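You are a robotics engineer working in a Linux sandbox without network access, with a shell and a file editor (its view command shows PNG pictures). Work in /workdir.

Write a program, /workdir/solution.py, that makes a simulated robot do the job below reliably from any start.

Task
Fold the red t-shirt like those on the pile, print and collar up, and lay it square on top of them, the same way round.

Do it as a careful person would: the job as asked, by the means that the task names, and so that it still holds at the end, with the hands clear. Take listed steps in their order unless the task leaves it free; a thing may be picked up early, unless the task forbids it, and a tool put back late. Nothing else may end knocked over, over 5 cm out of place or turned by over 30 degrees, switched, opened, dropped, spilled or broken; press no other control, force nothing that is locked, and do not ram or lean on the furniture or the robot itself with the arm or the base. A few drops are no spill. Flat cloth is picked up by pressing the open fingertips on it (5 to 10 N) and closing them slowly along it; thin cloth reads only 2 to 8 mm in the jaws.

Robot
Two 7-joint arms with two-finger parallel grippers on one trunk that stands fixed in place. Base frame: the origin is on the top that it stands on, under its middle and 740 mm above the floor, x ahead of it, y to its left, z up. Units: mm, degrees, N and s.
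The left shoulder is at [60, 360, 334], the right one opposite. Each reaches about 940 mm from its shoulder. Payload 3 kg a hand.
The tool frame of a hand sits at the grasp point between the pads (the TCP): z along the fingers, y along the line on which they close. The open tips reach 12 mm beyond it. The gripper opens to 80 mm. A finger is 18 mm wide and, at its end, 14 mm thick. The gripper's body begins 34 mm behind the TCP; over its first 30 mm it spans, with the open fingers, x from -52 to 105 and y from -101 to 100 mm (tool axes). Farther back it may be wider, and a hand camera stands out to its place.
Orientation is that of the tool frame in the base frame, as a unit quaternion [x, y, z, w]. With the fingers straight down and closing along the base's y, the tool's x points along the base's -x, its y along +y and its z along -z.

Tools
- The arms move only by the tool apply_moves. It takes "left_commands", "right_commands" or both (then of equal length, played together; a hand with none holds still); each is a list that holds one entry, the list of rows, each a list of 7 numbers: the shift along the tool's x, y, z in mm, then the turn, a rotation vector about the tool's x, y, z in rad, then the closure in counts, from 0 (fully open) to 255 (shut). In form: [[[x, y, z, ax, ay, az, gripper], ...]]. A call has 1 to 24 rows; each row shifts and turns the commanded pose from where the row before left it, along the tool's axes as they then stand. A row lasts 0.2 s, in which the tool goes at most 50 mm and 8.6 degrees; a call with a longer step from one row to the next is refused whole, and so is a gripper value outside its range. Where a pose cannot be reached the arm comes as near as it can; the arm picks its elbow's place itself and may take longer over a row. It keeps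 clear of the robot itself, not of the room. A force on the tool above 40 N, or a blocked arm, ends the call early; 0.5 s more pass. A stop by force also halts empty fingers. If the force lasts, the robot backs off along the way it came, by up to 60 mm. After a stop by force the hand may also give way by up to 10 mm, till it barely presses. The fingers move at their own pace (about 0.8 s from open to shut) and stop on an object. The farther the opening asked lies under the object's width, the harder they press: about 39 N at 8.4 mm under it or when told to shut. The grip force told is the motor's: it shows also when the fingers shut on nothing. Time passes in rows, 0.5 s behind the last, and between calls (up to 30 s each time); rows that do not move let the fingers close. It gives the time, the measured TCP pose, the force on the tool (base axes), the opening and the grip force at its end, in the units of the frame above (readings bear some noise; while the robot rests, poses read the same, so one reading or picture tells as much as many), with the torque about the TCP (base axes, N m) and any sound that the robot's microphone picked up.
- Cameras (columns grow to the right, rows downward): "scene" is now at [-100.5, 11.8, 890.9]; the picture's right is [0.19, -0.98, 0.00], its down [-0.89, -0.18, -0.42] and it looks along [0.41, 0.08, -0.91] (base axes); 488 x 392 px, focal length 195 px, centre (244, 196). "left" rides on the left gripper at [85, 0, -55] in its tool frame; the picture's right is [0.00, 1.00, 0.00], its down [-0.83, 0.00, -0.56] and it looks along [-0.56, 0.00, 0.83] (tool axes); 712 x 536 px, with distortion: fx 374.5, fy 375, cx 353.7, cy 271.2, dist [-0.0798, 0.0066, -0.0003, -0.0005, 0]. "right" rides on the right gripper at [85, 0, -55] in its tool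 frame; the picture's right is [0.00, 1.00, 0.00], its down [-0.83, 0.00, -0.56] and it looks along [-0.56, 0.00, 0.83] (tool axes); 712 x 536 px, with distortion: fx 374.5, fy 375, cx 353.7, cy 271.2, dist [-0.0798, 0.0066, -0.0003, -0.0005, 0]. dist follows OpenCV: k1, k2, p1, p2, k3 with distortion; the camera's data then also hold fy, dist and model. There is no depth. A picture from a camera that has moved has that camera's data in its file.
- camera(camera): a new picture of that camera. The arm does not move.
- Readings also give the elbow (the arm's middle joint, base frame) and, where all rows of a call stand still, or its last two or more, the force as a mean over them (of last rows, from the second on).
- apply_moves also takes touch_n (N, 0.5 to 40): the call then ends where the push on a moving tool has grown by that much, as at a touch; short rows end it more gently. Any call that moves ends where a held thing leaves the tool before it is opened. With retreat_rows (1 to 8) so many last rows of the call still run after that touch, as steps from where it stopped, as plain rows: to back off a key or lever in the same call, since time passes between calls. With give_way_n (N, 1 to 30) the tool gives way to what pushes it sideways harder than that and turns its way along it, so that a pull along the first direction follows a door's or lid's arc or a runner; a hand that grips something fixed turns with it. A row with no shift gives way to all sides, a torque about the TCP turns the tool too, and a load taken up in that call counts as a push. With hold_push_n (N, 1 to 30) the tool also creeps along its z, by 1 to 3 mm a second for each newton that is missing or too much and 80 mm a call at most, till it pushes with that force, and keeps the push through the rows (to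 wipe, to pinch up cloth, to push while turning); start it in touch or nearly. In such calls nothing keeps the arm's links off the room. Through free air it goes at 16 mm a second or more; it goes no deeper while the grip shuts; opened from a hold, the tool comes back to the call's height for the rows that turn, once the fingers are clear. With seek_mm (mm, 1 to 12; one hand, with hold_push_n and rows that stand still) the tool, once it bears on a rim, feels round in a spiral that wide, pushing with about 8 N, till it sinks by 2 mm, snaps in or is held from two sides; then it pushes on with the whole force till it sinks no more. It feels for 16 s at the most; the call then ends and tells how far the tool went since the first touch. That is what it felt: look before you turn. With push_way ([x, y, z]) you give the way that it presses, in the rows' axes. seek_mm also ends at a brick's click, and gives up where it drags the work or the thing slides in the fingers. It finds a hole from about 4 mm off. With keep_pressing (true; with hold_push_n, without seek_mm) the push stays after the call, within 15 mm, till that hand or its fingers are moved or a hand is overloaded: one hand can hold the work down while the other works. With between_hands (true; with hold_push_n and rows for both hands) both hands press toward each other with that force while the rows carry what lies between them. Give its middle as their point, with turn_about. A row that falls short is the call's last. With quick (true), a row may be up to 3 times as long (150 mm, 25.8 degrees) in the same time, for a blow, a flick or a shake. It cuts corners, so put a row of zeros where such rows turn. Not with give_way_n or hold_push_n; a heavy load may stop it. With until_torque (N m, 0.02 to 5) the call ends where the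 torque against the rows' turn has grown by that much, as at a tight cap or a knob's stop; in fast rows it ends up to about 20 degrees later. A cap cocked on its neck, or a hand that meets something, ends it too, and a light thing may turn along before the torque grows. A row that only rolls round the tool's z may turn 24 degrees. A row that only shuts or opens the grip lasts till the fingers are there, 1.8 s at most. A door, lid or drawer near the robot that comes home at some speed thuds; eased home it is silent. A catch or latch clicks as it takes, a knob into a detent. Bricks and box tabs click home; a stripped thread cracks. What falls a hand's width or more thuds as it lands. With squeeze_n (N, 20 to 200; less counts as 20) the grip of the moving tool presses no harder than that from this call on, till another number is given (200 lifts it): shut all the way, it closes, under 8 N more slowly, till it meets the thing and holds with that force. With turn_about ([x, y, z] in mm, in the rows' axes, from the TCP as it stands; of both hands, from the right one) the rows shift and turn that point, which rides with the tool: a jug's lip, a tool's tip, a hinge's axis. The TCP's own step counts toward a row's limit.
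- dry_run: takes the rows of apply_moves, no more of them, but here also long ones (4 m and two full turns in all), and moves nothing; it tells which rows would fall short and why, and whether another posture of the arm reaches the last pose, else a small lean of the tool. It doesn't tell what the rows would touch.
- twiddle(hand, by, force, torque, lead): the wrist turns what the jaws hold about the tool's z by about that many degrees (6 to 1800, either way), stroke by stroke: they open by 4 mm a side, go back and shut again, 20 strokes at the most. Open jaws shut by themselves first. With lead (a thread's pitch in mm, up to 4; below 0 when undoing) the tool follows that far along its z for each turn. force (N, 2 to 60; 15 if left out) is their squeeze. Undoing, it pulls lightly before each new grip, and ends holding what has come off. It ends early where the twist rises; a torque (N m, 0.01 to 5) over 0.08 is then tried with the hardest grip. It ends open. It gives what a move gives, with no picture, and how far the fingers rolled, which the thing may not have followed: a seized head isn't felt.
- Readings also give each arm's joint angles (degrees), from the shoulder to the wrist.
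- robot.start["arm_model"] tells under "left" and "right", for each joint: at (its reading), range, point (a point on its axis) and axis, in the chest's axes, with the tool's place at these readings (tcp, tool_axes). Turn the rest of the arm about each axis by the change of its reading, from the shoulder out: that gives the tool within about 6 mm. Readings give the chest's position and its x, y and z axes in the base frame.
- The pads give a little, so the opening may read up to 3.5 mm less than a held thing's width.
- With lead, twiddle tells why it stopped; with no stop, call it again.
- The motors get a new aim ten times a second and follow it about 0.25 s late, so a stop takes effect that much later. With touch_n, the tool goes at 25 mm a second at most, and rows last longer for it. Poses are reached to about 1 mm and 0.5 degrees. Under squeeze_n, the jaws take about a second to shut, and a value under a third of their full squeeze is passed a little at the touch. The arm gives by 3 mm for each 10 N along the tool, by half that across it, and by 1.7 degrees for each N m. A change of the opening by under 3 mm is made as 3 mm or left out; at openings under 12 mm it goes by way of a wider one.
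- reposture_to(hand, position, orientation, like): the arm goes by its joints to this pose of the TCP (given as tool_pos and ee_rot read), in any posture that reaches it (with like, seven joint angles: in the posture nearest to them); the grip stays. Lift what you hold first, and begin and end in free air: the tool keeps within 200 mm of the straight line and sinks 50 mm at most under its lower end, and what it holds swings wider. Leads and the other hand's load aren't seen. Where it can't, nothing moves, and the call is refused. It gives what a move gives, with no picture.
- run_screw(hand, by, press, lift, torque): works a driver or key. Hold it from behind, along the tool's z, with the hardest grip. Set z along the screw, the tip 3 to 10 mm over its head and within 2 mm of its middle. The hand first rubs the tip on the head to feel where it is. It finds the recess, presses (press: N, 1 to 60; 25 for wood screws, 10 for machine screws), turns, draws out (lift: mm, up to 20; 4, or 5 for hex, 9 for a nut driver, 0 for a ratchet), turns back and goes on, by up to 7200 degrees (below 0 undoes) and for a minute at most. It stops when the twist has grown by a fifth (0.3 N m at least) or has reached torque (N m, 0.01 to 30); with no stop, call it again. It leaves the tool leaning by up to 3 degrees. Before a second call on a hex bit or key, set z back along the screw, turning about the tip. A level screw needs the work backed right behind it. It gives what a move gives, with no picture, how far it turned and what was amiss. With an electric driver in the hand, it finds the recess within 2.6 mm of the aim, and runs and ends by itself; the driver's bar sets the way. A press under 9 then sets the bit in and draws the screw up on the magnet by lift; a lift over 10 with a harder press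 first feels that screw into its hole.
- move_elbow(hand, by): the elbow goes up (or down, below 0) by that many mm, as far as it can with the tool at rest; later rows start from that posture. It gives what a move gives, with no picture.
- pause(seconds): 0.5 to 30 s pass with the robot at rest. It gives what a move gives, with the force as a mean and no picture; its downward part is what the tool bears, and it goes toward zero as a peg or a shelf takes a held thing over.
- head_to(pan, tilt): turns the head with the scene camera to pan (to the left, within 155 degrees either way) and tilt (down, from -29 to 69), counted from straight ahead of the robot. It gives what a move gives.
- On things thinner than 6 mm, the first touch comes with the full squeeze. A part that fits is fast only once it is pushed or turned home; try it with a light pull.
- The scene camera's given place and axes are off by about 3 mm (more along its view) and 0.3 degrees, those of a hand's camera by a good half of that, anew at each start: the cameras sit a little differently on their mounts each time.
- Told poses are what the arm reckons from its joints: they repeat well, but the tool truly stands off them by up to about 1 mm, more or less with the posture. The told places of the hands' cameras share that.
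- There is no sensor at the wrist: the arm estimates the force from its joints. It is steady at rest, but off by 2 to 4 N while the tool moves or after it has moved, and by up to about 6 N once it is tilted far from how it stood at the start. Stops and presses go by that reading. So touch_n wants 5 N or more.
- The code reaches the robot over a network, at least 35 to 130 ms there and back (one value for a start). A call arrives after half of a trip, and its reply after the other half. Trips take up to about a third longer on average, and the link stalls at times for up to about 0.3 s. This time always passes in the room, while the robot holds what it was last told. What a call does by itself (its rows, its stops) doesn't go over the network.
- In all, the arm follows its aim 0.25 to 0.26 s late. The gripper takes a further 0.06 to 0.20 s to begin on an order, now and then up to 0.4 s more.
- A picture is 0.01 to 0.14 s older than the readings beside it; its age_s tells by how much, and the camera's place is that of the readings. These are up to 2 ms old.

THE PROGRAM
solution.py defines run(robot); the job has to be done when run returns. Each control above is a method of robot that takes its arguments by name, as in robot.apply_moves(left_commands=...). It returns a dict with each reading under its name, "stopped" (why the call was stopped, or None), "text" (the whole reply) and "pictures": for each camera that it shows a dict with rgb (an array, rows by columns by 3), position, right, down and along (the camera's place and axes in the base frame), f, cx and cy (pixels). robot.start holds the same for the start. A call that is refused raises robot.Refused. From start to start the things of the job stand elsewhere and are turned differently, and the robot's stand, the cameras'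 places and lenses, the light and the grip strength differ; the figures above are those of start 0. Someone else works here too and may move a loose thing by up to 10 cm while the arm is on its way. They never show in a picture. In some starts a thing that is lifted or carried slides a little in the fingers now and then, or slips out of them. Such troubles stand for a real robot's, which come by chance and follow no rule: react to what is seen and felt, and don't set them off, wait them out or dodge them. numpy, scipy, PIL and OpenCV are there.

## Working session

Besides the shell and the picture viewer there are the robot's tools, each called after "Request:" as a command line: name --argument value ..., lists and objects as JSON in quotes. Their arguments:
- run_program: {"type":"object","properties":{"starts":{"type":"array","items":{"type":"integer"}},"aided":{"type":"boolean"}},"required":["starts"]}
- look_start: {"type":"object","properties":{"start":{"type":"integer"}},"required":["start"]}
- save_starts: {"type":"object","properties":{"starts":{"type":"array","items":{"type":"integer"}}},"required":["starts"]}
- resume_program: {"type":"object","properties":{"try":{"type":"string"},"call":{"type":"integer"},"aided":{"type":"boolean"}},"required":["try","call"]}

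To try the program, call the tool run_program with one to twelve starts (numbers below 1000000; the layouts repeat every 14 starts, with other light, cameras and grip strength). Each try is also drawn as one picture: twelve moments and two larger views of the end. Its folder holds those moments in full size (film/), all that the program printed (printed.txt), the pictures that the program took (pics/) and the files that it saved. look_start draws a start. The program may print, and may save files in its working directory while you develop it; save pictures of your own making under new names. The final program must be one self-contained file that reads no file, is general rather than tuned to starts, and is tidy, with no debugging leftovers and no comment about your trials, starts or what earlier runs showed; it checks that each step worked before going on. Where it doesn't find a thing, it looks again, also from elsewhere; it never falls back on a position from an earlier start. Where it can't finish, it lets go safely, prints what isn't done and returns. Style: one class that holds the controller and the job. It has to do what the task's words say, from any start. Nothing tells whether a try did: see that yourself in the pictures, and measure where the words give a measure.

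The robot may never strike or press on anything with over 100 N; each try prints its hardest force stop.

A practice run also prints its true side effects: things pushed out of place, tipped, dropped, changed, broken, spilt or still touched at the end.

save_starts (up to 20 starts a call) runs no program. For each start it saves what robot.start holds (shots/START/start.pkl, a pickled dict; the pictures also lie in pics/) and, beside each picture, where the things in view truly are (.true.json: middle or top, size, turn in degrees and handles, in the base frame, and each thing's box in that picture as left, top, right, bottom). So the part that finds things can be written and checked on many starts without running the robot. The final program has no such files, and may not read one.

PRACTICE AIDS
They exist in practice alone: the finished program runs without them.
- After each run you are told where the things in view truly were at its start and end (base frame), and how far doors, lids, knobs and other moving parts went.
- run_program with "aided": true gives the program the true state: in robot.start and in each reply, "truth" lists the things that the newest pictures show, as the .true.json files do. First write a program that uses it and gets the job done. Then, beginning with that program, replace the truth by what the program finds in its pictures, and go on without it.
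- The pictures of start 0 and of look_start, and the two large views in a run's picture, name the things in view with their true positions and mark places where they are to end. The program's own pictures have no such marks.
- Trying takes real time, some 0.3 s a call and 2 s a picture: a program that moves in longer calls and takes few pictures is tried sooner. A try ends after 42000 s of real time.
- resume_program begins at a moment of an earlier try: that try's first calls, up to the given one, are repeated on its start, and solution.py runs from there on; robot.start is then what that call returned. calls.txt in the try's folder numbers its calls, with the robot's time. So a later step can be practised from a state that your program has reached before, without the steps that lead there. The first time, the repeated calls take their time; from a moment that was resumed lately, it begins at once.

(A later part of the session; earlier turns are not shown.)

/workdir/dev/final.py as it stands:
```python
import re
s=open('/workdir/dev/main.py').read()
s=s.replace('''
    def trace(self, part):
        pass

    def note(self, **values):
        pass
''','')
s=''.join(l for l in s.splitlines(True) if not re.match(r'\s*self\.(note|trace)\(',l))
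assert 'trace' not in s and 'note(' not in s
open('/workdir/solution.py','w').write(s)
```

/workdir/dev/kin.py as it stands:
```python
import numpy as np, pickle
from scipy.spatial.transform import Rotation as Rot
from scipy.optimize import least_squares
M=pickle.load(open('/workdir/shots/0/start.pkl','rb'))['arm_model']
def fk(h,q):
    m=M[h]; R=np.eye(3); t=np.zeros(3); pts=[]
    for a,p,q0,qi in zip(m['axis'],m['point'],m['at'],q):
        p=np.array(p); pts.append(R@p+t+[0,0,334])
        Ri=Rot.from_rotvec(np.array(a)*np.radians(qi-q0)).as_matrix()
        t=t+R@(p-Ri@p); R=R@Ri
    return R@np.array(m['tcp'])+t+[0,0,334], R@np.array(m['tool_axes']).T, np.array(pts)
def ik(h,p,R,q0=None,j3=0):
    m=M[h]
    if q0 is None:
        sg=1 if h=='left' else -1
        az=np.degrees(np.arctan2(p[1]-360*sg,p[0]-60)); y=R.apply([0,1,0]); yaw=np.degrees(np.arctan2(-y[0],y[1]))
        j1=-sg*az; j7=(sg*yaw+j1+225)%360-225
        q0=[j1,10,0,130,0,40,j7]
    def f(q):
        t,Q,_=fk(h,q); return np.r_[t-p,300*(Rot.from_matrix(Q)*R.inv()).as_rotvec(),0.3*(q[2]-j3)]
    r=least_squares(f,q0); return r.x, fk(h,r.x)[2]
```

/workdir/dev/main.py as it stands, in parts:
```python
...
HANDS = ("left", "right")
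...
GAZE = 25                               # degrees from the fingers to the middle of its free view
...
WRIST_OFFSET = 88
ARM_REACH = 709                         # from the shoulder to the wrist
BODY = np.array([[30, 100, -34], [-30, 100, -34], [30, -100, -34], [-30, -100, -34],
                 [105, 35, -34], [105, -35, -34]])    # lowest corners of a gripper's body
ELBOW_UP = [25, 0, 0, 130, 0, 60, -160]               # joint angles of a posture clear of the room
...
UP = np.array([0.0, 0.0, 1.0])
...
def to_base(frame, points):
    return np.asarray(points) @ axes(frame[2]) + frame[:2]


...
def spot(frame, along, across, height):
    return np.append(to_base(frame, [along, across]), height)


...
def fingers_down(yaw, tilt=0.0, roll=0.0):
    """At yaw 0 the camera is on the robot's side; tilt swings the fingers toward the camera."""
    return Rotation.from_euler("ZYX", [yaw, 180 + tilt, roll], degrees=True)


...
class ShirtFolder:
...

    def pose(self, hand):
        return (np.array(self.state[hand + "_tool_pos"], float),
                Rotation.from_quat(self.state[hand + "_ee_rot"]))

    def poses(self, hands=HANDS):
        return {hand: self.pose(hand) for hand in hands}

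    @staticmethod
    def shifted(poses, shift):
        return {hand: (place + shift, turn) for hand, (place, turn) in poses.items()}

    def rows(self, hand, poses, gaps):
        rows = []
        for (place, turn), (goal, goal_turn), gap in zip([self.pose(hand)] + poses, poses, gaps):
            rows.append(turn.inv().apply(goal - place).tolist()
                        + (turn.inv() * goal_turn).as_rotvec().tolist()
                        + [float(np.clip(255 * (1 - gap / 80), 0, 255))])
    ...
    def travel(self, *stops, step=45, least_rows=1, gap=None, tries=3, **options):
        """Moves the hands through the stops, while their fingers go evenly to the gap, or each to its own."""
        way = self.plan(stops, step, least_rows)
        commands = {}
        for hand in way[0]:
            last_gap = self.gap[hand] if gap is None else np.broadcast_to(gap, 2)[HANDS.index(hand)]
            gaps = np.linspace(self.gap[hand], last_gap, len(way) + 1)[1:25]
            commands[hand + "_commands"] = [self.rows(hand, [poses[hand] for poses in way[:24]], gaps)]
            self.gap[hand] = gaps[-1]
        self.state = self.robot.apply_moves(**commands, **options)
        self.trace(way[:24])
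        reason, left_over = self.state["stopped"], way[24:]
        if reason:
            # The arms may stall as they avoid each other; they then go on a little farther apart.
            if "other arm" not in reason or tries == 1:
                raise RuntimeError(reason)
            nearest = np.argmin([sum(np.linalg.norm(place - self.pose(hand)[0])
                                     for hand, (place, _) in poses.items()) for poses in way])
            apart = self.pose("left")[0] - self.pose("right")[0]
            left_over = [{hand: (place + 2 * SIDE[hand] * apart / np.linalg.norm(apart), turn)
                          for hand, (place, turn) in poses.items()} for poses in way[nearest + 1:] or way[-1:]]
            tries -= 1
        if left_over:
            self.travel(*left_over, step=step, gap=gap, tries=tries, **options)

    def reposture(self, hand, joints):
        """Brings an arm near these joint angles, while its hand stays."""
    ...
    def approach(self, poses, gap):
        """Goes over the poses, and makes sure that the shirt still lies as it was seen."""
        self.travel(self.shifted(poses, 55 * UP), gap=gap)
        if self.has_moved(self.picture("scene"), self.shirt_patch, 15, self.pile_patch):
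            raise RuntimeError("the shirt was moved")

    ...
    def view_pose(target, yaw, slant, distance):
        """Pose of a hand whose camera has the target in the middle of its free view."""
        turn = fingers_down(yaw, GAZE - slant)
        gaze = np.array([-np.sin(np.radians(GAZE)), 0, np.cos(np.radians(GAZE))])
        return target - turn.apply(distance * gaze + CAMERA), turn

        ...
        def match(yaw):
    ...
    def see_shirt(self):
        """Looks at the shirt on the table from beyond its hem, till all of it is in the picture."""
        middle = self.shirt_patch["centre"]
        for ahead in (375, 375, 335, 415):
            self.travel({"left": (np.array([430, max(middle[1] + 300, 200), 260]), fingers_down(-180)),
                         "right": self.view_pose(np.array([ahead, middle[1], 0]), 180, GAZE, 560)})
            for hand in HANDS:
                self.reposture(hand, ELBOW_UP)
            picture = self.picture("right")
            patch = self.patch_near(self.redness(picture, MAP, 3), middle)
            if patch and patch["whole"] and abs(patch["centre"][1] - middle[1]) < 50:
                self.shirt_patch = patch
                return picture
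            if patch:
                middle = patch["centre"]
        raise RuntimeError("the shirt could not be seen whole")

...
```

```bash
cd /workdir && grep -A16 "ex-123" runs/080_*/printed.txt | grep -v truth | cut -c31-250; grep -l "ex-126" runs/*/printed.txt; for f in runs/0[3-8]*/printed.txt; do grep -m1 -H "approach" $f | grep -v "g4[0-9]\|g39"| sed 's/runs.//; s/.printed.txt:[^l]*l:/ /' | sed 's/F\[[^]]*\] g[0-9.]*//g' | awk '{split($1,a,"start"); print "L" a[2]%14, $0}' | cut -c1-150; done | sort | head -60
```

```text
:[31.6 26s] approach:211 n10 l: [229,-19,88] OFF[20,32,19],1 F[0,-1,1] g79.9 j[-28,-48,104,147,74,49,-147] ex-123 | r: [460,26,68] F[0,-1,2] g79.9 j[39,27,4,125,-5,28,-149] ex225 | 
-  NOTE astray=[78.8  0.   0.   0. ]
-[34.8 53s] press_on:206 n9 l: [209,-50,15] F[0,0,5] g79.9 j[-53,-38,134,140,69,29,-141] ex-39 | r: [460,27,15] F[1,-1,5] g79.9 j[39,35,4,123,-6,22,-149] ex249 | 
-[35.7 74s] press_on:207 n2 l: [209,-50,15] F[-1,0,7] g79.9 j[-53,-38,134,140,69,29,-141] ex-38 | r: [460,27,15] F[0,-1,7] g79.9 j[39,35,4,123,-6,22,-149] ex249 | 
-[38.1 138s] slide_to:568 n9 l: [256,-6,15] F[0,-3,6] g79.9 j[-61,-36,135,143,71,26,-169] ex-4 | r: [521,-4,15] F[-2,2,5] g79.9 j[36,37,2,118,-2,25,-141] ex267 | 
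-[38.9 163s] let_go:239 n1 l: [256,-6,15] F[0,-3,6] g79.9 j[-61,-36,135,143,71,26,-169] ex-4 | r: [521,-4,15] F[-2,2,5] g79.9 j[36,37,2,118,-2,25,-141] ex267 | 
-[40.0 178s] let_go:242 n3 l: [257,-5,82] F[0,-1,-1] g79.9 j[-46,-26,117,149,54,29,-156] ex-6 | r: [520,-6,82] F[2,0,0] g79.9 j[34,28,3,120,-2,32,-141] ex241 | 
-[43.2 180s] see_shirt:411 n9 l: [430,293,260] F[-1,0,1] g79.9 j[-32,-32,42,154,27,54,-190] ex-12 | r: [527,-6,453] F[2,-1,1] g79.9 j[32,4,5,96,0,80,-142] ex145 | 
-[45.5 181s] see_shirt:414 n1 l: [430,292,260] F[0,0,1] g79.9 j[18,-25,-8,156,-4,49,-167] ex7 | r: [527,-6,453] F[2,-1,1] g79.9 j[32,4,5,96,0,80,-142] ex145 | 
-[46.3 182s] see_shirt:414 n1 l: [430,292,260] F[0,0,1] g79.9 j[18,-25,-8,156,-4,49,-167] ex7 | r: [527,-6,453] F[2,-1,1] g79.9 j[32,4,5,96,0,80,-142] ex145 | 
-  NOTE score=0.95 design=[276.5 -10.2   0.5]
-  NOTE misfits=[  4.1 152.9 158.7]
-  NOTE shirt=[569.3  -3.3   0.8]
-[50.4 186s] approach:211 n12 l: [163,-98,69] F[1,0,0] g40.1 j[52,19,22,142,-19,21,-89] ex144 | r: [546,-96,69] F[2,1,1] g48.0 j[28,27,0,126,0,27,-153] ex249 | 
runs/018_start10/printed.txt
L0 036_start0  [242,46,70]  j[40,7,18,162,-11,11,-105] ex136 | r: [505,77,69]  j[38,35,7,110,-7,35,-138] ex251 | 
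L0 037_start0  [244,46,68]  j[40,8,17,162,-12,11,-105] ex138 | r: [504,77,69]  j[37,35,7,110,-7,34,-138] ex252 | 
L0 065_start5600  [246,49,68]  j[41,8,16,162,-12,11,-106] ex137 | r: [508,79,69]  j[38,36,6,109,-6,35,-138] ex252 | 
L0 080_start8400  [247,50,70]  j[41,7,16,162,-10,11,-107] ex135 | r: [509,81,69]  j[38,36,7,109,-7,36,-138] ex254 | 
L1 036_start1  [232,-13,69]  j[46,12,17,153,-13,16,-98] ex144 | r: [494,23,69]  j[32,30,9,120,-8,30,-141] ex247 | 
L1 037_start1  [233,-13,69]  j[46,12,17,153,-13,15,-98] ex145 | r: [495,22,68]  j[32,30,9,120,-8,30,-141] ex248 | 
L1 065_start2801  [231,-13,69]  j[44,12,18,153,-15,15,-96] ex146 | r: [492,23,68]  j[31,30,10,120,-9,30,-140] ex248 | 
L1 080_start8401  [232,-11,69]  j[46,12,17,154,-14,15,-96] ex144 | r: [493,26,69]  j[31,30,10,120,-11,30,-139] ex249 | 
L10 036_start10  [208,-48,68]  j[52,15,15,149,-14,17,-83] ex140 | r: [460,27,68]  j[29,28,14,125,-14,28,-143] ex243 | 
L10 065_start5610  [211,-52,69]  j[52,15,15,148,-14,18,-84] ex142 | r: [463,26,68]  j[32,28,11,125,-11,28,-146] ex237 | 
L10 066_start2810  [214,-55,68]  j[47,16,20,147,-17,18,-81] ex151 | r: [466,24,69]  j[27,28,15,124,-15,29,-144] ex246 | 
L10 080_start8410  [229,-19,88] OFF[20,32,19],1  j[-28,-48,104,147,74,49,-147] ex-123 | r: [460,26,68]  j[39,27,4,125,-5,28,-149] ex225 | 
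L11 036_start11  [243,-78,68]  j[48,20,17,141,-16,21,-93] ex163 | r: [503,-39,69]  j[33,26,3,127,-2,26,-151] ex236 | 
L11 065_start5611  [240,-77,68]  j[62,18,5,142,-5,20,-100] ex137 | r: [502,-39,69]  j[33,26,3,127,-3,27,-151] ex236 | 
L11 065_start70011  [244,-75,69]  j[47,19,17,142,-15,21,-93] ex163 | r: [504,-35,69]  j[29,27,7,126,-7,27,-148] ex244 | 
L11 080_start8411  [240,-72,69]  j[49,19,16,142,-15,21,-93] ex159 | r: [501,-33,68]  j[31,26,5,127,-5,27,-149] ex240 | 
L12 036_start12  [204,-37,68]  j[48,14,19,151,-18,17,-81] ex143 | r: [459,36,70]  j[39,28,5,124,-5,28,-148] ex225 | 
L12 065_start5612  [204,-38,68]  j[51,14,16,151,-14,16,-83] ex138 | r: [455,38,69]  j[34,28,11,124,-10,29,-144] ex234 | 
L12 066_start2812  [205,-35,67]  j[22,19,40,149,-38,20,-67] ex189 | r: [457,36,70]  j[40,28,5,124,-5,28,-148] ex224 | 
L12 080_start5612  [204,-38,70]  j[50,14,17,151,-14,16,-83] ex139 | r: [456,37,69]  j[34,28,11,124,-11,29,-144] ex235 | 
L13 066_start2813  [220,-15,69]  j[54,12,11,154,-8,15,-108] ex132 | r: [484,-19,68]  j[36,26,2,128,-2,26,-139] ex229 | 
L13 080_start2813  [221,-15,70]  j[54,12,11,154,-8,16,-108] ex131 | r: [484,-19,69]  j[38,26,1,128,-1,27,-140] ex226 | 
L2 036_start2  [197,-38,68]  j[48,14,20,151,-16,16,-91] ex141 | r: [459,-11,70]  j[28,25,12,131,-12,26,-137] ex233 | 
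L2 037_start2  [197,-38,68]  j[49,14,19,151,-16,16,-91] ex140 | r: [459,-11,69]  j[28,25,12,131,-12,25,-137] ex233 | 
L2 066_start2802  [198,-40,68]  j[54,14,14,151,-12,16,-94] ex133 | r: [462,-13,68]  j[32,24,8,131,-8,25,-140] ex228 | 
L2 080_start8402  [202,-41,69]  j[49,14,18,150,-16,17,-92] ex141 | r: [464,-13,69]  j[27,25,13,130,-13,26,-136] ex237 | 
L3 036_start3  [228,-8,68]  j[50,12,13,154,-11,14,-105] ex137 | r: [494,1,68]  j[31,28,8,124,-9,28,-136] ex245 | 
L3 037_start3  [227,-7,68]  j[48,12,15,154,-11,15,-105] ex139 | r: [494,0,69]  j[36,28,3,124,-3,28,-140] ex235 | 
L3 065_start5603  [233,-4,69]  j[52,11,11,155,-9,14,-107] ex135 | r: [497,5,69]  j[37,29,3,122,-2,29,-140] ex236 | 
L3 080_start8403  [229,-6,69]  j[48,12,14,155,-11,15,-105] ex138 | r: [492,3,68]  j[38,28,2,124,-2,28,-140] ex233 | 
L4 036_start4  [201,-1,68]  j[44,11,21,157,-17,14,-84] ex136 | r: [456,69,70]  j[39,30,8,119,-8,31,-143] ex232 | 
L4 066_start2804  [200,-2,69]  j[42,11,23,157,-17,14,-84] ex137 | r: [455,67,70]  j[39,30,8,120,-7,31,-144] ex231 | 
L4 080_start8404  [199,-4,69]  j[44,11,22,157,-18,14,-83] ex137 | r: [454,66,69]  j[41,30,6,120,-6,30,-144] ex228 | 
L5 036_start5  [208,-3,68]  j[50,11,15,156,-11,14,-99] ex131 | r: [470,20,68]  j[39,28,4,125,-3,28,-140] ex227 | 
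L5 037_start5  [207,-2,69]  j[46,11,19,157,-15,14,-96] ex135 | r: [469,20,69]  j[39,27,4,125,-3,28,-140] ex226 | 
L5 065_start5605  [200,-8,69]  j[46,11,20,156,-16,14,-94] ex135 | r: [466,17,69]  j[39,27,4,126,-4,28,-140] ex225 | 
L6 036_start6  [234,24,69]  j[47,9,14,159,-11,12,-108] ex135 | r: [495,28,69]  j[37,30,4,120,-4,30,-136] ex240 | 
L6 037_start6  [232,24,68]  j[43,9,17,159,-13,12,-107] ex138 | r: [496,28,69]  j[37,30,4,119,-4,31,-136] ex240 | 
L6 065_start5606  [233,22,69]  j[44,9,16,159,-12,13,-108] ex137 | r: [498,27,68]  j[37,30,4,119,-4,30,-137] ex240 | 
L6 065_start70006  [231,25,69]  j[42,9,17,159,-13,12,-107] ex137 | r: [494,29,70]  j[37,30,5,120,-4,30,-136] ex239 | 
L6 080_start8406  [228,25,68]  j[46,9,15,160,-12,12,-107] ex133 | r: [493,30,68]  j[36,30,5,120,-5,30,-136] ex241 | 
L7 037_start7  [193,9,69]  j[46,9,20,159,-14,13,-102] ex127 | r: [456,1,68]  j[38,25,4,130,-4,25,-134] ex219 | 
L7 066_start2807  [190,6,69]  j[52,9,16,159,-11,13,-104] ex122 | r: [452,-2,69]  j[38,24,4,130,-4,25,-133] ex218 | 
L7 080_start8407  [194,9,69]  j[49,9,17,160,-12,12,-104] ex125 | r: [456,0,69]  j[38,25,4,130,-4,26,-133] ex220 | 
L8 036_start8  [212,-27,68]  j[51,13,14,152,-13,15,-101] ex137 | r: [472,-24,69]  j[36,24,3,130,-4,25,-139] ex224 | 
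L8 037_start8  [230,-76,68]  j[52,18,14,142,-13,20,-101] ex152 | r: [492,-73,68]  j[32,23,1,133,-2,24,-146] ex227 | 
L8 065_start2808  [208,-23,68]  j[46,13,19,153,-16,16,-99] ex142 | r: [472,-22,68]  j[37,25,2,130,-2,26,-140] ex223 | 
L9 036_start9  [198,-63,68]  j[49,17,20,147,-18,19,-78] ex148 | r: [449,14,68]  j[23,27,19,128,-19,28,-140] ex245 | 
L9 037_start9  [200,-65,69]  j[49,17,20,146,-17,19,-78] ex148 | r: [449,14,69]  j[23,27,19,128,-19,27,-140] ex244 | 
L9 065_start5609  [198,-63,68]  j[52,16,17,147,-16,18,-79] ex142 | r: [451,16,68]  j[29,26,13,128,-13,27,-144] ex236 | 
L9 080_start8409  [201,-60,69]  j[115,20,-37,146,34,22,-116] ex34 | r: [448,19,69]  j[27,27,16,128,-16,27,-142] ex240 | 
```

```bash
cd /workdir && cat > dev/post.py <<'E'
import re,glob,sys
import numpy as np
rows=[]
for f in sorted(glob.glob('/workdir/runs/0[3-9]*/printed.txt')):
    if int(f.split('/')[3][:3])<int(sys.argv[1]): continue
    prev=None;k=0
    for l in open(f):
        m=re.match(r'\[.*?\] (\w+):\d+ n(\d+) l: (\[.*?\]).*?g([\d.]+) j(\[.*?\]) ex(-?\d+)',l)
        if not m: continue
        cur=(m[1],eval(m[3]),float(m[4]),eval(m[5]),int(m[6]))
        if cur[0]=='approach' and prev and prev[0]=='see_shirt':
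            kind='slide' if cur[2]>70 else ('foldR' if cur[1][1]<-60 else 'foldL')
            rows.append((kind,prev[3][2],f.split('/')[3],prev[1],prev[3],cur[1],cur[3],cur[4]))
        prev=cur
for kind in('slide','foldR','foldL'):
    R=sorted(r for r in rows if r[0]==kind)
    print(kind,len(R),'j3 before -> after:',' '.join(f"{r[1]}>{r[6][2]}" for r in R))
    for r in R:
        if r[7]<90: print('   ',*r[2:])
E
python3 dev/post.py 36; python3 - <<'E'
import sys; sys.path.insert(0,'/workdir/dev')
from kin import *
import main as Mn
np.set_printoptions(precision=0,suppress=True,linewidth=200)
def err(h,q,p,R):
    t,Q,_=fk(h,q); return np.r_[(p-t)/1000,(R*Rot.from_matrix(Q).inv()).as_rotvec()]
def follow(h,q,a,b,n=40,show=False):
    q=np.array(q,float)
    for k,s in enumerate(np.linspace(0,1,n+1)):
        v=np.array(a)*(1-s)+np.array(b)*s; p,R=v[:3],Mn.fingers_down(v[3])
        for _ in range(3):
            e=err(h,q,p,R); J=np.array([(err(h,q+1e-3*np.eye(7)[i],p,R)-e)/1e-3 for i in range(7)]).T
            q=q-np.linalg.pinv(J)@e
        if show and k%4==0: print(v,q)
    return q
follow('left',[25,-24,-12,155,-7,49,-162],[430,275,260,-180],[209,-51,69,-163],show=True)
E
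```

```text
slide 53 j3 before -> after: -20>4 -19>5 -16>11 -15>11 -15>11 -14>15 -14>14 -14>17 -14>16 -14>16 -14>40 -14>16 -14>-37 -13>18 -13>14 -13>15 -12>15 -12>13 -12>15 -12>15 -12>16 -12>17 -12>14 -12>17 -12>104 -11>21 -11>14 -11>14 -11>16 -11>23 -10>19 -10>17 -10>20 -10>17 -10>17 -10>17 -10>22 -9>17 -9>19 -9>17 -8>19 -8>18 -8>19 -8>20 -7>17 -7>18 -6>20 -6>20 -6>20 -6>20 -4>16 -3>17 -3>17
    080_start8409 [429, 266, 260] [28, -24, -14, 154, -8, 49, -160] [201, -60, 69] [115, 20, -37, 146, 34, 22, -116] 34
    080_start8410 [430, 275, 260] [25, -24, -12, 155, -7, 49, -162] [229, -19, 88] [-28, -48, 104, 147, 74, 49, -147] -123
foldR 62 j3 before -> after: -16>12 -12>19 -11>19 -11>19 -10>20 -10>21 -9>20 -8>22 -8>21 -8>22 -8>21 -8>21 -8>21 -8>21 -8>22 -8>21 -8>21 -8>21 -8>21 -8>21 -8>21 -8>21 -8>21 -8>21 -8>21 -8>21 -8>21 -8>21 -8>21 -8>21 -8>22 -8>22 -8>21 -8>21 -8>21 -8>22 -7>22 -7>22 -7>22 -7>22 -7>22 -7>22 -7>22 -7>22 -7>22 -7>22 -7>22 -7>22 -7>22 -7>22 -6>22 -6>23 -6>22 -6>22 -6>22 -6>23 -6>22 -6>22 -6>23 -5>21 -5>21 -4>22
foldL 53 j3 before -> after: -21>9 -21>9 -10>18 -8>27 -6>23 -5>22 -5>23 -5>23 -5>23 -5>23 -5>23 -5>23 -5>24 -5>23 -5>23 -5>23 -5>23 -4>24 -4>24 -4>23 -4>23 -4>24 -4>23 -4>24 -4>23 -4>23 -4>23 -4>23 -4>23 -4>24 -4>23 -4>24 -4>23 -4>23 -4>24 -4>23 -4>24 -4>23 -4>23 -4>24 -4>22 -4>23 -4>23 -4>23 -4>23 -4>23 -4>24 -3>24 -3>24 -3>24 -3>24 -3>23 -3>24
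[ 430.  275.  260. -180.] [  25.  -24.  -12.  155.   -7.   49. -162.]
[ 408.  242.  241. -178.] [  27.  -24.   -9.  158.   -5.   46. -156.]
[ 386.  210.  222. -177.] [  29.  -23.   -5.  161.   -3.   42. -150.]
[ 364.  177.  203. -175.] [  32.  -21.   -1.  163.   -1.   39. -143.]
[ 342.  145.  184. -173.] [  35.  -18.    3.  163.    1.   35. -137.]
[ 320.  112.  164. -172.] [  38.  -14.    7.  163.    3.   31. -130.]
[ 297.   79.  145. -170.] [  40.   -9.   11.  162.    4.   27. -123.]
[ 275.   47.  126. -168.] [  41.   -3.   15.  160.    2.   23. -114.]
[ 253.   14.  107. -166.] [  43.    3.   17.  157.   -2.   20. -104.]
[ 231.  -18.   88. -165.] [ 47.   9.  17. 153.  -8.  18. -93.]
[ 209.  -51.   69. -163.] [ 53.  15.  15. 148. -13.  17. -84.]
```

```bash
cd /workdir && cat > dev/mc.py <<'E'

def run(robot):
    s=ShirtFolder(robot)
    ShirtFolder.trace=lambda *a:None
    rng=np.random.default_rng(1)
    frames=[np.array([507.2,41.4,17.1])]+[np.array([507,35,17])+rng.normal(0,1,3)*[8,12,2] for _ in range(N)]
    for variant in VARIANTS:
        out=[]
        for frame in frames:
            mid=to_base(frame,[-222,0])
            s.travel({"left": (np.array([430, max(mid[1] + 300, 200), 260]), fingers_down(-180)),
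                      "right": s.view_pose(np.array([375, mid[1], 0]), 180, GAZE, 560)})
            for h in HANDS: s.reposture(h,ELBOW_UP)
            P={hand:(spot(frame,part*-445,0,69),fingers_down(frame[2]+180)) for hand,part in zip(HANDS,(0.7,0.11))}
            t=s.state['time']
            try:
                if variant=='base': s.travel(P)
                if variant=='slow': s.travel(P,step=28)
                if variant=='left': s.travel({'left':P['left']}); s.travel(P)
            except RuntimeError as e: print(e)
            out.append(f"{s.state['left_elbow'][0]:.0f}/{s.state['time']-t:.1f}")
        print(variant,*out)
E
cat dev/main.py dev/hooks.py dev/mc.py > solution.py; echo "N=30;VARIANTS=['base','slow','left']" >> solution.py; grep -n "" runs/080_start8410/calls.txt | sed -n 10,20p
```

```text
10:10 17.2 s camera
11:11 24.1 s apply_moves
12:12 25.3 s apply_moves
13:13 26.0 s reposture_to
14:14 26.8 s reposture_to
15:15 26.9 s camera
16:16 31.6 s apply_moves
17:17 31.6 s camera
18:18 34.8 s apply_moves
19:19 35.7 s apply_moves
20:20 38.1 s apply_moves
```

Request:
resume_program --try "080_start8410" --call 14

```text
start 8410: the program ran to its end; ended at 862 s after 403 calls; force stops 0; side effects: none; picture: runs/081_start8410/film.png
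truly, at the start (base frame, mm): red t-shirt middle [288.0, -27.0, 2.0], its own corners (two of the hem, then the upper outer ends) [[558.0, -118.0, 2.0], [461.0, 200.0, 2.0], [105.0, 181.0, 3.0], [253.0, -302.0, 3.0]], the middle of its top edge [94.0, -86.0, 2.0], 100% lying open; folded red t-shirt middle [327.0, 459.0, 52.0], turned 61.0 degrees; folded red t-shirt middle [329.0, 463.0, 31.0], turned 62.0 degrees; folded red t-shirt middle [322.0, 460.0, 10.0], turned 59.0 degrees
truly, at the end (base frame, mm): red t-shirt middle [288.0, -27.0, 2.0], its own corners (two of the hem, then the upper outer ends) [[558.0, -118.0, 2.0], [461.0, 200.0, 2.0], [105.0, 181.0, 3.0], [253.0, -302.0, 3.0]], the middle of its top edge [94.0, -86.0, 2.0], 100% lying open
base 97/3.0 140/3.3 139/2.6 144/2.6 -0/3.7 146/2.8 149/2.5 149/2.7 95/3.0 145/2.7 149/3.2 155/2.6 154/2.7 153/2.7 151/2.5 151/2.7 29/4.7 86/2.6 144/2.6 96/2.9 149/2.7 148/2.8 145/2.7 142/2.7 144/2.7 216/5.2 147/2.8 87/2.9 148/2.7 145/2.7 -85/4.8
slow 148/3.9 148/4.5 144/3.8 149/3.7 152/3.8 146/3.9 93/3.5 147/3.8 96/5.4 146/4.1 150/3.8 155/3.8 154/3.8 151/3.9 151/3.7 150/3.7 147/3.9 149/3.9 145/3.8 108/3.5 138/4.1 144/3.9 145/3.7 143/3.8 -24/5.0 221/6.2 146/3.7 183/4.3 149/3.8 148/3.7 -28/5.0
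left 150/5.6 151/5.7 126/2.4 147/5.0 154/5.3 148/4.9 150/5.2 113/2.5 151/5.1 106/2.2 148/5.1 158/5.0 157/5.0 107/2.1 150/5.1 150/5.3 151/4.9 152/4.9 110/2.0 155/5.0 111/2.4 146/4.9 145/4.9 146/5.1 148/5.1 149/4.9 149/5.0 154/5.1 112/2.4 147/5.0 151/5.1
```

```bash
cd /workdir && cat runs/081_start8410/printed.txt | cut -c1-100 | head; awk '{printf "%s:%.1f ", substr($4,1,1), $2-p; p=$2} ' runs/081_start8410/calls.txt | fold -w 200 | tail -16
```

```text
base 97/3.0 140/3.3 139/2.6 144/2.6 -0/3.7 146/2.8 149/2.5 149/2.7 95/3.0 145/2.7 149/3.2 155/2.6 15
slow 148/3.9 148/4.5 144/3.8 149/3.7 152/3.8 146/3.9 93/3.5 147/3.8 96/5.4 146/4.1 150/3.8 155/3.8 1
left 150/5.6 151/5.7 126/2.4 147/5.0 154/5.3 148/4.9 150/5.2 113/2.5 151/5.1 106/2.2 148/5.1 158/5.0
c:0.1 a:5.4 r:1.0 r:1.9 c:0.0 a:5.5 a:1.1 c:0.1 a:2.0 c:0.1 a:6.9 a:1.2 r:0.7 r:0.8 a:0.8 r:0.8 r:0.8 a:3.0 a:2.9 r:1.0 r:1.6 a:3.3 a:2.6 r:0.8 r:1.1 a:2.6 a:2.6 r:0.8 r:1.1 a:2.6 a:2.6 r:0.8 r:1.3 a:
3.7 a:3.0 r:1.9 r:1.2 a:2.8 a:2.5 r:0.8 r:1.4 a:2.5 a:3.4 r:1.6 r:1.4 a:2.7 a:2.7 r:0.8 r:1.5 a:3.0 a:2.4 r:0.8 r:1.5 a:2.7 a:2.8 r:0.8 r:1.7 a:3.2 a:2.7 r:0.8 r:1.2 a:2.6 a:2.6 r:0.8 r:1.3 a:2.7 a:2.
7 r:0.8 r:1.6 a:2.7 a:2.7 r:0.8 r:1.5 a:2.5 a:2.6 r:0.8 r:1.6 a:2.7 a:2.6 r:0.8 r:1.6 a:4.7 a:3.5 r:3.0 r:0.8 a:2.6 a:2.2 r:0.7 r:1.5 a:2.6 a:3.2 r:1.2 r:0.8 a:2.9 a:2.1 r:0.8 r:1.9 a:2.7 a:2.9 r:0.8 
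r:1.7 a:2.8 a:2.5 r:0.8 r:0.8 a:2.7 a:2.8 r:0.8 r:0.8 a:2.7 a:2.5 r:0.8 r:0.8 a:2.7 a:2.7 r:0.9 r:0.8 a:5.2 a:2.4 r:2.4 r:2.1 a:2.8 a:2.5 r:0.9 r:0.7 a:2.9 a:2.7 r:1.6 r:1.6 a:2.7 a:2.8 r:0.8 r:1.6 a:
2.7 a:2.6 r:0.8 r:1.1 a:4.8 a:4.1 r:1.8 r:1.2 a:3.9 a:2.8 r:0.8 r:1.2 a:4.5 a:2.6 r:0.8 r:1.2 a:3.8 a:2.5 r:0.9 r:1.3 a:3.7 a:2.6 r:0.8 r:1.4 a:3.8 a:2.6 r:0.8 r:1.5 a:3.9 a:2.5 r:0.8 r:0.8 a:3.5 a:2.
1 r:0.8 r:1.2 a:3.8 a:2.6 r:0.8 r:1.2 a:5.4 a:2.6 r:1.7 r:1.5 a:4.1 a:2.7 r:0.8 r:1.5 a:3.8 a:2.6 r:0.8 r:1.6 a:3.8 a:2.7 r:0.8 r:1.6 a:3.8 a:2.5 r:0.9 r:1.7 a:3.9 a:2.9 r:0.8 r:1.7 a:3.7 a:2.6 r:0.9 
r:1.8 a:3.7 a:2.8 r:0.8 r:1.7 a:3.9 a:2.6 r:0.8 r:1.2 a:3.9 a:2.6 r:0.8 r:1.2 a:3.8 a:2.6 r:0.9 r:1.1 a:3.5 a:1.9 r:1.1 r:1.8 a:4.1 a:2.7 r:1.0 r:1.8 a:3.9 a:2.6 r:0.8 r:0.8 a:3.7 a:3.4 r:1.3 r:0.7 a:
3.8 a:2.7 r:0.8 r:0.8 a:5.0 a:2.7 r:2.1 r:0.8 a:6.2 a:2.6 r:2.5 r:2.1 a:3.7 a:2.7 r:0.8 r:1.4 a:4.3 a:3.3 r:4.7 r:1.4 a:3.8 a:2.7 r:0.8 r:1.5 a:3.7 a:2.6 r:0.8 r:1.2 a:5.0 a:2.7 r:2.1 r:1.2 a:2.5 a:3.
1 a:2.7 r:0.8 r:1.3 a:2.6 a:3.1 a:1.3 r:1.6 r:1.0 a:1.2 a:1.2 a:2.5 r:1.1 r:1.2 a:2.7 a:2.3 a:3.9 r:4.5 r:1.2 a:2.8 a:2.5 a:2.7 r:0.8 r:1.3 a:2.6 a:2.3 a:2.8 r:0.8 r:1.4 a:2.7 a:2.5 a:1.1 r:1.7 r:1.1 
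a:1.2 a:1.3 a:2.6 r:1.4 r:1.2 a:2.7 a:2.4 a:1.0 r:1.6 r:1.3 a:1.3 a:0.9 a:2.8 r:1.5 r:1.3 a:2.7 a:2.4 a:2.8 r:0.8 r:1.4 a:2.5 a:2.5 a:2.7 r:0.9 r:1.4 a:2.6 a:2.4 a:1.1 r:1.7 r:1.3 a:1.1 a:1.0 a:2.7 r:
1.5 r:1.5 a:2.7 a:2.4 a:2.6 r:0.8 r:1.5 a:2.7 a:2.6 a:2.7 r:0.8 r:1.5 a:2.5 a:2.4 a:4.5 r:5.8 r:0.8 a:2.6 a:2.3 a:1.0 r:1.6 r:0.9 a:1.0 a:1.0 a:2.8 r:1.4 r:1.0 a:2.7 a:2.3 a:1.2 r:1.6 r:1.0 a:1.1 a:1.
3 a:2.9 r:1.5 r:1.2 a:2.5 a:2.4 a:2.7 r:0.9 r:1.2 a:2.6 a:2.3 a:2.9 r:0.9 r:1.3 a:2.7 a:2.4 a:2.5 r:0.9 r:1.0 a:2.7 a:2.4 a:2.7 r:0.9 r:1.1 a:2.6 a:2.3 a:2.6 r:0.8 r:1.2 a:2.6 a:2.4 a:2.5 r:0.9 r:1.2 
a:2.8 a:2.3 a:1.2 r:1.6 r:0.9 a:1.2 a:1.2 a:2.8 r:1.4 r:1.2 a:2.7 a:2.3 a:4.5 r:5.5 r:0.8 a:2.7 a:2.4 
```

```bash
cd /workdir && python3 - <<'E'
p='/workdir/dev/main.py'; s=open(p).read()
def rep(a,b):
    global s
    assert s.count(a)==1,(s.count(a),a)
    s=s.replace(a,b)
i=s.index('        if reason:\n'); j=s.index('            apart = self.pose')
s=s[:i]+'''        if reason and ("other arm" not in reason or tries == 1):
            raise RuntimeError(reason)
        misses = [max(np.linalg.norm(place - self.pose(hand)[0]) for hand, (place, _) in poses.items())
                  for poses in way[:24]]
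        if reason or (misses[-1] > 25 and tries > 1):
            # The arms may stall as they avoid each other; they then go on a little farther apart.
'''+s[j:]
rep('''                          for hand, (place, turn) in poses.items()} for poses in way[nearest + 1:] or way[-1:]]
''','''                          for hand, (place, turn) in poses.items()}
                         for poses in way[np.argmin(misses) + 1:] or way[-1:]]
''')
rep('''        """Goes over the poses, and makes sure that the shirt still lies as it was seen."""
        self.travel(self.shifted(poses, 55 * UP), gap=gap)
''','''        """Goes over the poses, one hand at a time, and makes sure that the shirt lies as it was seen."""
        for hand, pose in self.shifted(poses, 55 * UP).items():
            self.travel({hand: pose}, gap=gap)
''')
open(p,'w').write(s)
E
cat > dev/mc.py <<'E'

def run(robot):
    s=ShirtFolder(robot)
    cnt=[0]
    def tr(s,part):
        cnt[0]+=1
        if max(np.linalg.norm(part[-1][h][0]-s.pose(h)[0]) for h in part[-1])>25 and len(cnt)<3:
            cnt.append(0); print([x for x in s.state['text'].splitlines() if not x.startswith(('left_','right_','chest','time','head'))])
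    ShirtFolder.trace=tr
    rng=np.random.default_rng(1)
    frames=[np.array([507.2,41.4,17.1])]+[np.array([507,35,17])+rng.normal(0,1,3)*[8,12,2] for _ in range(20)]+[np.array([520,10,6])+rng.uniform(-1,1,3)*[40,70,15] for _ in range(40)]
    out=[]
    for frame in frames:
        mid=to_base(frame,[-222,0]); cnt[0]=0
        try:
            V={"left": (np.array([430, max(mid[1] + 300, 200), 260]), fingers_down(-180)),
                      "right": s.view_pose(np.array([375, mid[1], 0]), 180, GAZE, 560)}
            s.travel(V)
            a=f"{cnt[0]}:{max(np.linalg.norm(V[h][0]-s.pose(h)[0]) for h in HANDS):.0f}:{s.state['left_elbow'][0]:.0f}"
            for h in HANDS: s.reposture(h,ELBOW_UP)
            P={hand:(spot(frame,part*-445,0,69),fingers_down(frame[2]+180)) for hand,part in zip(HANDS,(0.7,0.11))}
            for h in HANDS: s.travel({h:P[h]})
        except RuntimeError as e: print(e)
        out.append(f"{a}>{s.state['left_elbow'][0]:.0f}")
    print(*out)
E
cat dev/main.py dev/hooks.py dev/mc.py > solution.py
```

```text
(no output)
```

Request:
resume_program --try "080_start8410" --call 14

```text
start 8410: the program ran to its end; ended at 670 s after 329 calls; force stops 0; side effects: none; picture: runs/082_start8410/film.png
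truly, at the start (base frame, mm): red t-shirt middle [288.0, -27.0, 2.0], its own corners (two of the hem, then the upper outer ends) [[558.0, -118.0, 2.0], [461.0, 200.0, 2.0], [105.0, 181.0, 3.0], [253.0, -302.0, 3.0]], the middle of its top edge [94.0, -86.0, 2.0], 100% lying open; folded red t-shirt middle [327.0, 459.0, 52.0], turned 61.0 degrees; folded red t-shirt middle [329.0, 463.0, 31.0], turned 62.0 degrees; folded red t-shirt middle [322.0, 460.0, 10.0], turned 59.0 degrees
truly, at the end (base frame, mm): red t-shirt middle [288.0, -27.0, 2.0], its own corners (two of the hem, then the upper outer ends) [[558.0, -118.0, 2.0], [461.0, 200.0, 2.0], [105.0, 181.0, 3.0], [253.0, -302.0, 3.0]], the middle of its top edge [94.0, -86.0, 2.0], 100% lying open
['left hand out of reach, approached as far as the arm can: row 3 (row 3: the arm would meet the other arm; short by 34.0 mm and 1.0 degrees)', "left joints allow a turn about the tool's z of: [100.0, -220.0]", "right joints allow a turn about the tool's z of: [310.0, -60.0]"]
['left hand out of reach, approached as far as the arm can: row 3 (row 3: the arm would meet the other arm; short by 37.0 mm and 2.0 degrees)', "left joints allow a turn about the tool's z of: [100.0, -220.0]", "right joints allow a turn about the tool's z of: [280.0, -60.0]"]
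The left arm keeps its posture: it found no way there; nothing moved
1:1:16>141 2:3:11>145 2:2:15>140 2:3:9>145 2:3:14>148 2:2:3>147 1:1:12>150 2:2:12>147 2:2:10>151 2:3:111>147 1:3:89>149 2:2:16>155 1:3:90>156 3:4:16>151 2:3:12>151 1:2:100>151 1:1:89>149 1:3:6>149 1:2:9>144 1:2:18>155 2:4:17>143 1:2:11>129 1:2:10>140 1:2:16>152 3:4:21>145 2:3:-5>137 1:1:-4>149 1:1:-1>133 1:2:33>136 2:3:-5>-141 1:2:-21>153 1:1:1>113 1:2:1>120 1:2:21>158 1:2:19>137 2:3:-2>125 1:2:35>135 3:427:130>101 1:2:20>137 1:2:11>135 1:2:12>151 1:2:0>138 1:1:3>130 1:2:10>134 1:3:19>156 3:360:105>112 1:2:12>139 1:2:26>126 1:2:36>144 1:2:25>163 1:2:29>128 3:345:10>108 1:2:0>24 1:3:-3>126 1:2:4>129 1:3:4>136 1:2:-5>-49 1:2:-3>139 1:2:9>144 1:2:27>127 1:2:39>165
```

```bash
cd /workdir && python3 - <<'E'
import sys; sys.path.insert(0,'dev')
from main import *
rng=np.random.default_rng(1)
frames=[np.array([507.2,41.4,17.1])]+[np.array([507,35,17])+rng.normal(0,1,3)*[8,12,2] for _ in range(20)]+[np.array([520,10,6])+rng.uniform(-1,1,3)*[40,70,15] for _ in range(40)]
o=open('runs/082_start8410/printed.txt').read().strip().splitlines()[-1].split()
R=[(to_base(f,[-311,0]).round().tolist(),round(f[2]),x.split('>')[1],(o[i+1].split('>')[0] if i+1<len(o) else '')) for i,(f,x) in enumerate(zip(frames,o)) if i>20]
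for r in sorted(R,key=lambda r:r[0][1]): print(*r)
E
```

```text
[230.0, -145.0] 20 128 3:345:10
[233.0, -143.0] 21 135 3:427:130
[242.0, -116.0] 16 136 2:3:-5
[213.0, -114.0] 16 126 1:2:4
[214.0, -107.0] 16 108 1:2:0
[241.0, -94.0] 14 163 1:2:29
[255.0, -92.0] 13 165 
[235.0, -91.0] 17 137 2:3:-2
[211.0, -89.0] 6 127 1:2:39
[196.0, -88.0] 18 145 2:3:-5
[213.0, -86.0] 20 156 3:360:105
[211.0, -80.0] 6 126 1:2:36
[206.0, -79.0] 12 153 1:1:1
[227.0, -75.0] 13 158 1:2:19
[188.0, -75.0] 6 144 1:2:25
[239.0, -53.0] 20 152 3:4:21
[226.0, -43.0] 9 151 1:2:0
[177.0, -37.0] 13 129 1:2:10
[180.0, -27.0] 4 135 1:2:12
[185.0, -23.0] 0 134 1:3:19
[240.0, -23.0] 14 112 1:2:12
[221.0, -20.0] 2 144 1:2:27
[196.0, -17.0] 12 137 1:2:11
[235.0, -16.0] 16 149 1:1:-1
[236.0, -7.0] -3 140 1:2:16
[223.0, 5.0] 12 139 1:2:26
[224.0, 12.0] 0 136 1:2:-5
[191.0, 13.0] -7 101 1:2:20
[206.0, 22.0] -6 130 1:2:10
[205.0, 24.0] 10 129 1:3:4
[192.0, 31.0] -6 120 1:2:21
[236.0, 31.0] 2 138 1:1:3
[248.0, 36.0] 2 139 1:2:9
[240.0, 41.0] -2 133 1:2:33
[187.0, 43.0] -9 113 1:2:1
[220.0, 47.0] 1 125 1:2:35
[179.0, 61.0] -3 24 1:3:-3
[206.0, 67.0] -8 137 1:1:-4
[175.0, 78.0] -4 -141 1:2:-21
[201.0, 88.0] -3 -49 1:2:-3
```

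```bash
cd /workdir && python3 - <<'E'
p='/workdir/dev/main.py'; s=open(p).read()
def rep(a,b):
    global s
    assert s.count(a)==1,(s.count(a),a)
    s=s.replace(a,b)
rep('''        misses = [max(np.linalg.norm(place - self.pose(hand)[0]) for hand, (place, _) in poses.items())
                  for poses in way[:24]]
        if reason or (misses[-1] > 25 and tries > 1):
''','''        misses = [self.distance_to(poses) for poses in way[:24]]
        if reason or (misses[-1] > FALLEN_SHORT and tries > 1):
''')
rep('''    @staticmethod
    def shifted(''','''    def distance_to(self, poses):
        return max(np.linalg.norm(place - self.pose(hand)[0]) for hand, (place, _) in poses.items())

    @staticmethod
    def shifted(''')
rep('''ARM_REACH = 709                         # from the shoulder to the wrist
''','''ARM_REACH = 709                         # from the shoulder to the wrist
FALLEN_SHORT = 25                       # a hand this far from its goal hasn't got there
''')
rep('''            self.travel({"left": (np.array([430, max(middle[1] + 300, 200), 260]), fingers_down(-180)),
                         "right": self.view_pose(np.array([ahead, middle[1], 0]), 180, GAZE, 560)})
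            for hand in HANDS:
                self.reposture(hand, ELBOW_UP)
''','''            poses = {"right": self.view_pose(np.array([ahead, middle[1], 0]), 180, GAZE, 560),
                     "left": (np.array([430, max(middle[1] + 300, 200), 260]), fingers_down(-180))}
            self.travel(poses)
            if self.distance_to(poses) > FALLEN_SHORT:
                for hand, pose in poses.items():
                    self.travel({hand: pose})
            for hand in HANDS:
                self.reposture(hand, ELBOW_UP)
''')
open(p,'w').write(s)
E
python3 dev/final.py && cp solution.py dev/final_083.py && python3 dev/mock.py | tail -3; awk 'length>112' solution.py; sed -n '/def distance_to/,/def side_by_side/p' solution.py; grep -ho "OFF\[[^]]*\]" runs/0{65,66,80}_*/printed.txt | tr -d 'OF[]' | awk -F, '{d=sqrt($1*$1+$2*$2+$3*$3); if(d>10) print d}'
```

```text
Done: the folded shirt lies 8 mm and 2 degrees off the pile, with 14 mm overhang.
    def distance_to(self, poses):
        return max(np.linalg.norm(place - self.pose(hand)[0]) for hand, (place, _) in poses.items())

    @staticmethod
    def shifted(poses, shift):
        return {hand: (place + shift, turn) for hand, (place, turn) in poses.items()}

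    def rows(self, hand, poses, gaps):
        rows = []
        for (place, turn), (goal, goal_turn), gap in zip([self.pose(hand)] + poses, poses, gaps):
            rows.append(turn.inv().apply(goal - place).tolist()
                        + (turn.inv() * goal_turn).as_rotvec().tolist()
                        + [float(np.clip(255 * (1 - gap / 80), 0, 255))])
        return rows

    def plan(self, stops, step, least_rows):
        """Cuts the straight ways through the stops, each {hand: pose}, into poses a row apart."""
        way = [self.poses(stops[0])]
        for stop in stops:
            legs, count = {}, least_rows
            for hand, (goal, goal_turn) in stop.items():
                place, turn = way[-1][hand]
                yaw, lean = split_turn(hand, turn)
                goal_yaw, goal_lean = split_turn(hand, goal_turn)
                swing = (lean.inv() * goal_lean).as_rotvec()
                legs[hand] = place, goal - place, yaw, goal_yaw - yaw, lean, swing
                angle = np.hypot(goal_yaw - yaw, np.degrees(np.linalg.norm(swing)))
                count = int(np.ceil(max(count, np.linalg.norm(goal - place) / step, angle / 7.8)))
            for part in np.arange(1, count + 1) / count:
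                way.append({hand: (place + part * shift,
                                   about_up(yaw + part * spin) * lean * Rotation.from_rotvec(part * swing))
                            for hand, (place, shift, yaw, spin, lean, swing) in legs.items()})
        return way[1:]

    def travel(self, *stops, step=45, least_rows=1, gap=None, tries=3, **options):
        """Moves the hands through the stops, while their fingers go evenly to the gap, or each to its own."""
        way = self.plan(stops, step, least_rows)
        commands = {}
        for hand in way[0]:
            last_gap = self.gap[hand] if gap is None else np.broadcast_to(gap, 2)[HANDS.index(hand)]
            gaps = np.linspace(self.gap[hand], last_gap, len(way) + 1)[1:25]
            commands[hand + "_commands"] = [self.rows(hand, [poses[hand] for poses in way[:24]], gaps)]
            self.gap[hand] = gaps[-1]
        self.state = self.robot.apply_moves(**commands, **options)
        reason, left_over = self.state["stopped"], way[24:]
        if reason and ("other arm" not in reason or tries == 1):
            raise RuntimeError(reason)
        misses = [self.distance_to(poses) for poses in way[:24]]
        if reason or (misses[-1] > FALLEN_SHORT and tries > 1):
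            # The arms may stall as they avoid each other; they then go on a little farther apart.
            apart = self.pose("left")[0] - self.pose("right")[0]
            left_over = [{hand: (place + 2 * SIDE[hand] * apart / np.linalg.norm(apart), turn)
                          for hand, (place, turn) in poses.items()}
                         for poses in way[np.argmin(misses) + 1:] or way[-1:]]
            tries -= 1
        if left_over:
            self.travel(*left_over, step=step, gap=gap, tries=tries, **options)

    def reposture(self, hand, joints):
        """Brings an arm near these joint angles, while its hand stays."""
        try:
            self.state = self.robot.reposture_to(hand=hand, position=self.state[hand + "_tool_pos"],
                                                 orientation=self.state[hand + "_ee_rot"], like=joints)
        except self.robot.Refused as refusal:
            print(f"The {hand} arm keeps its posture: {refusal}")

    def press_on(self, poses):
        """Comes down gently to the poses, which are on the cloth, and presses the fingertips on it."""
        self.rest = self.shifted(poses, 10 * UP)
        self.travel(*[self.shifted(poses, height * UP) for height in (35, 20, 10, 5, 3, 2, 1, 0)])
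        self.travel(self.poses(), least_rows=2, hold_push_n=7)

    def approach(self, poses, gap):
        """Goes over the poses, one hand at a time, and makes sure that the shirt lies as it was seen."""
        for hand, pose in self.shifted(poses, 55 * UP).items():
            self.travel({hand: pose}, gap=gap)
        if self.has_moved(self.picture("scene"), self.shirt_patch, 15, self.pile_patch):
            raise RuntimeError("the shirt was moved")

    def pinch(self, poses, gap, toward=0.0):
        """Gathers the cloth between the fingers; toward one of them, which stays, if its side is given."""
        self.approach(poses, gap)
        self.press_on(poses)
        pressed = self.poses()
        try:
            self.travel({hand: (place + (self.gap[hand] / 2 - 2) * toward, turn)
                         for hand, (place, turn) in pressed.items()}, least_rows=5, gap=0, hold_push_n=7)
            self.state = self.robot.pause(seconds=0.5)
            self.check_hold(self.least_pinch)
        except RuntimeError:
            # Opened while they still press, the fingers spread the cloth flat again.
            self.travel(pressed, least_rows=5, gap=gap + 10, hold_push_n=7)
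            self.least_pinch *= 0.95    # in case this shirt is thinner
            raise

    def check_hold(self, least=1.0):
        for hand in HANDS:
            if self.state[hand + "_finger_gap"] < least:
                raise RuntimeError(f"the {hand} hand holds too little cloth")

    def let_go(self, away=None):
        """Opens the fingers and takes them off the cloth: to these poses, or else back and up."""
        self.travel(self.poses(), gap=max(33, *self.gap.values()))
        self.rest = away or {hand: (place + 40 * UP - turn.apply(30 * UP), turn)
                             for hand, (place, turn) in self.poses().items()}
        self.travel(self.rest, step=28)
        self.rest = None

    def put_down(self):
        """After a setback: lowers what the hands still hold, as far as they get, and lets go of it."""
        if self.rest:
            with suppress(RuntimeError):
                self.travel(self.rest, step=20)
            self.let_go()

    @staticmethod
    def side_by_side(hand, frame, along, height, roll, splay, twist=0.0, across=GRIP_ACROSS):
42.2493
```

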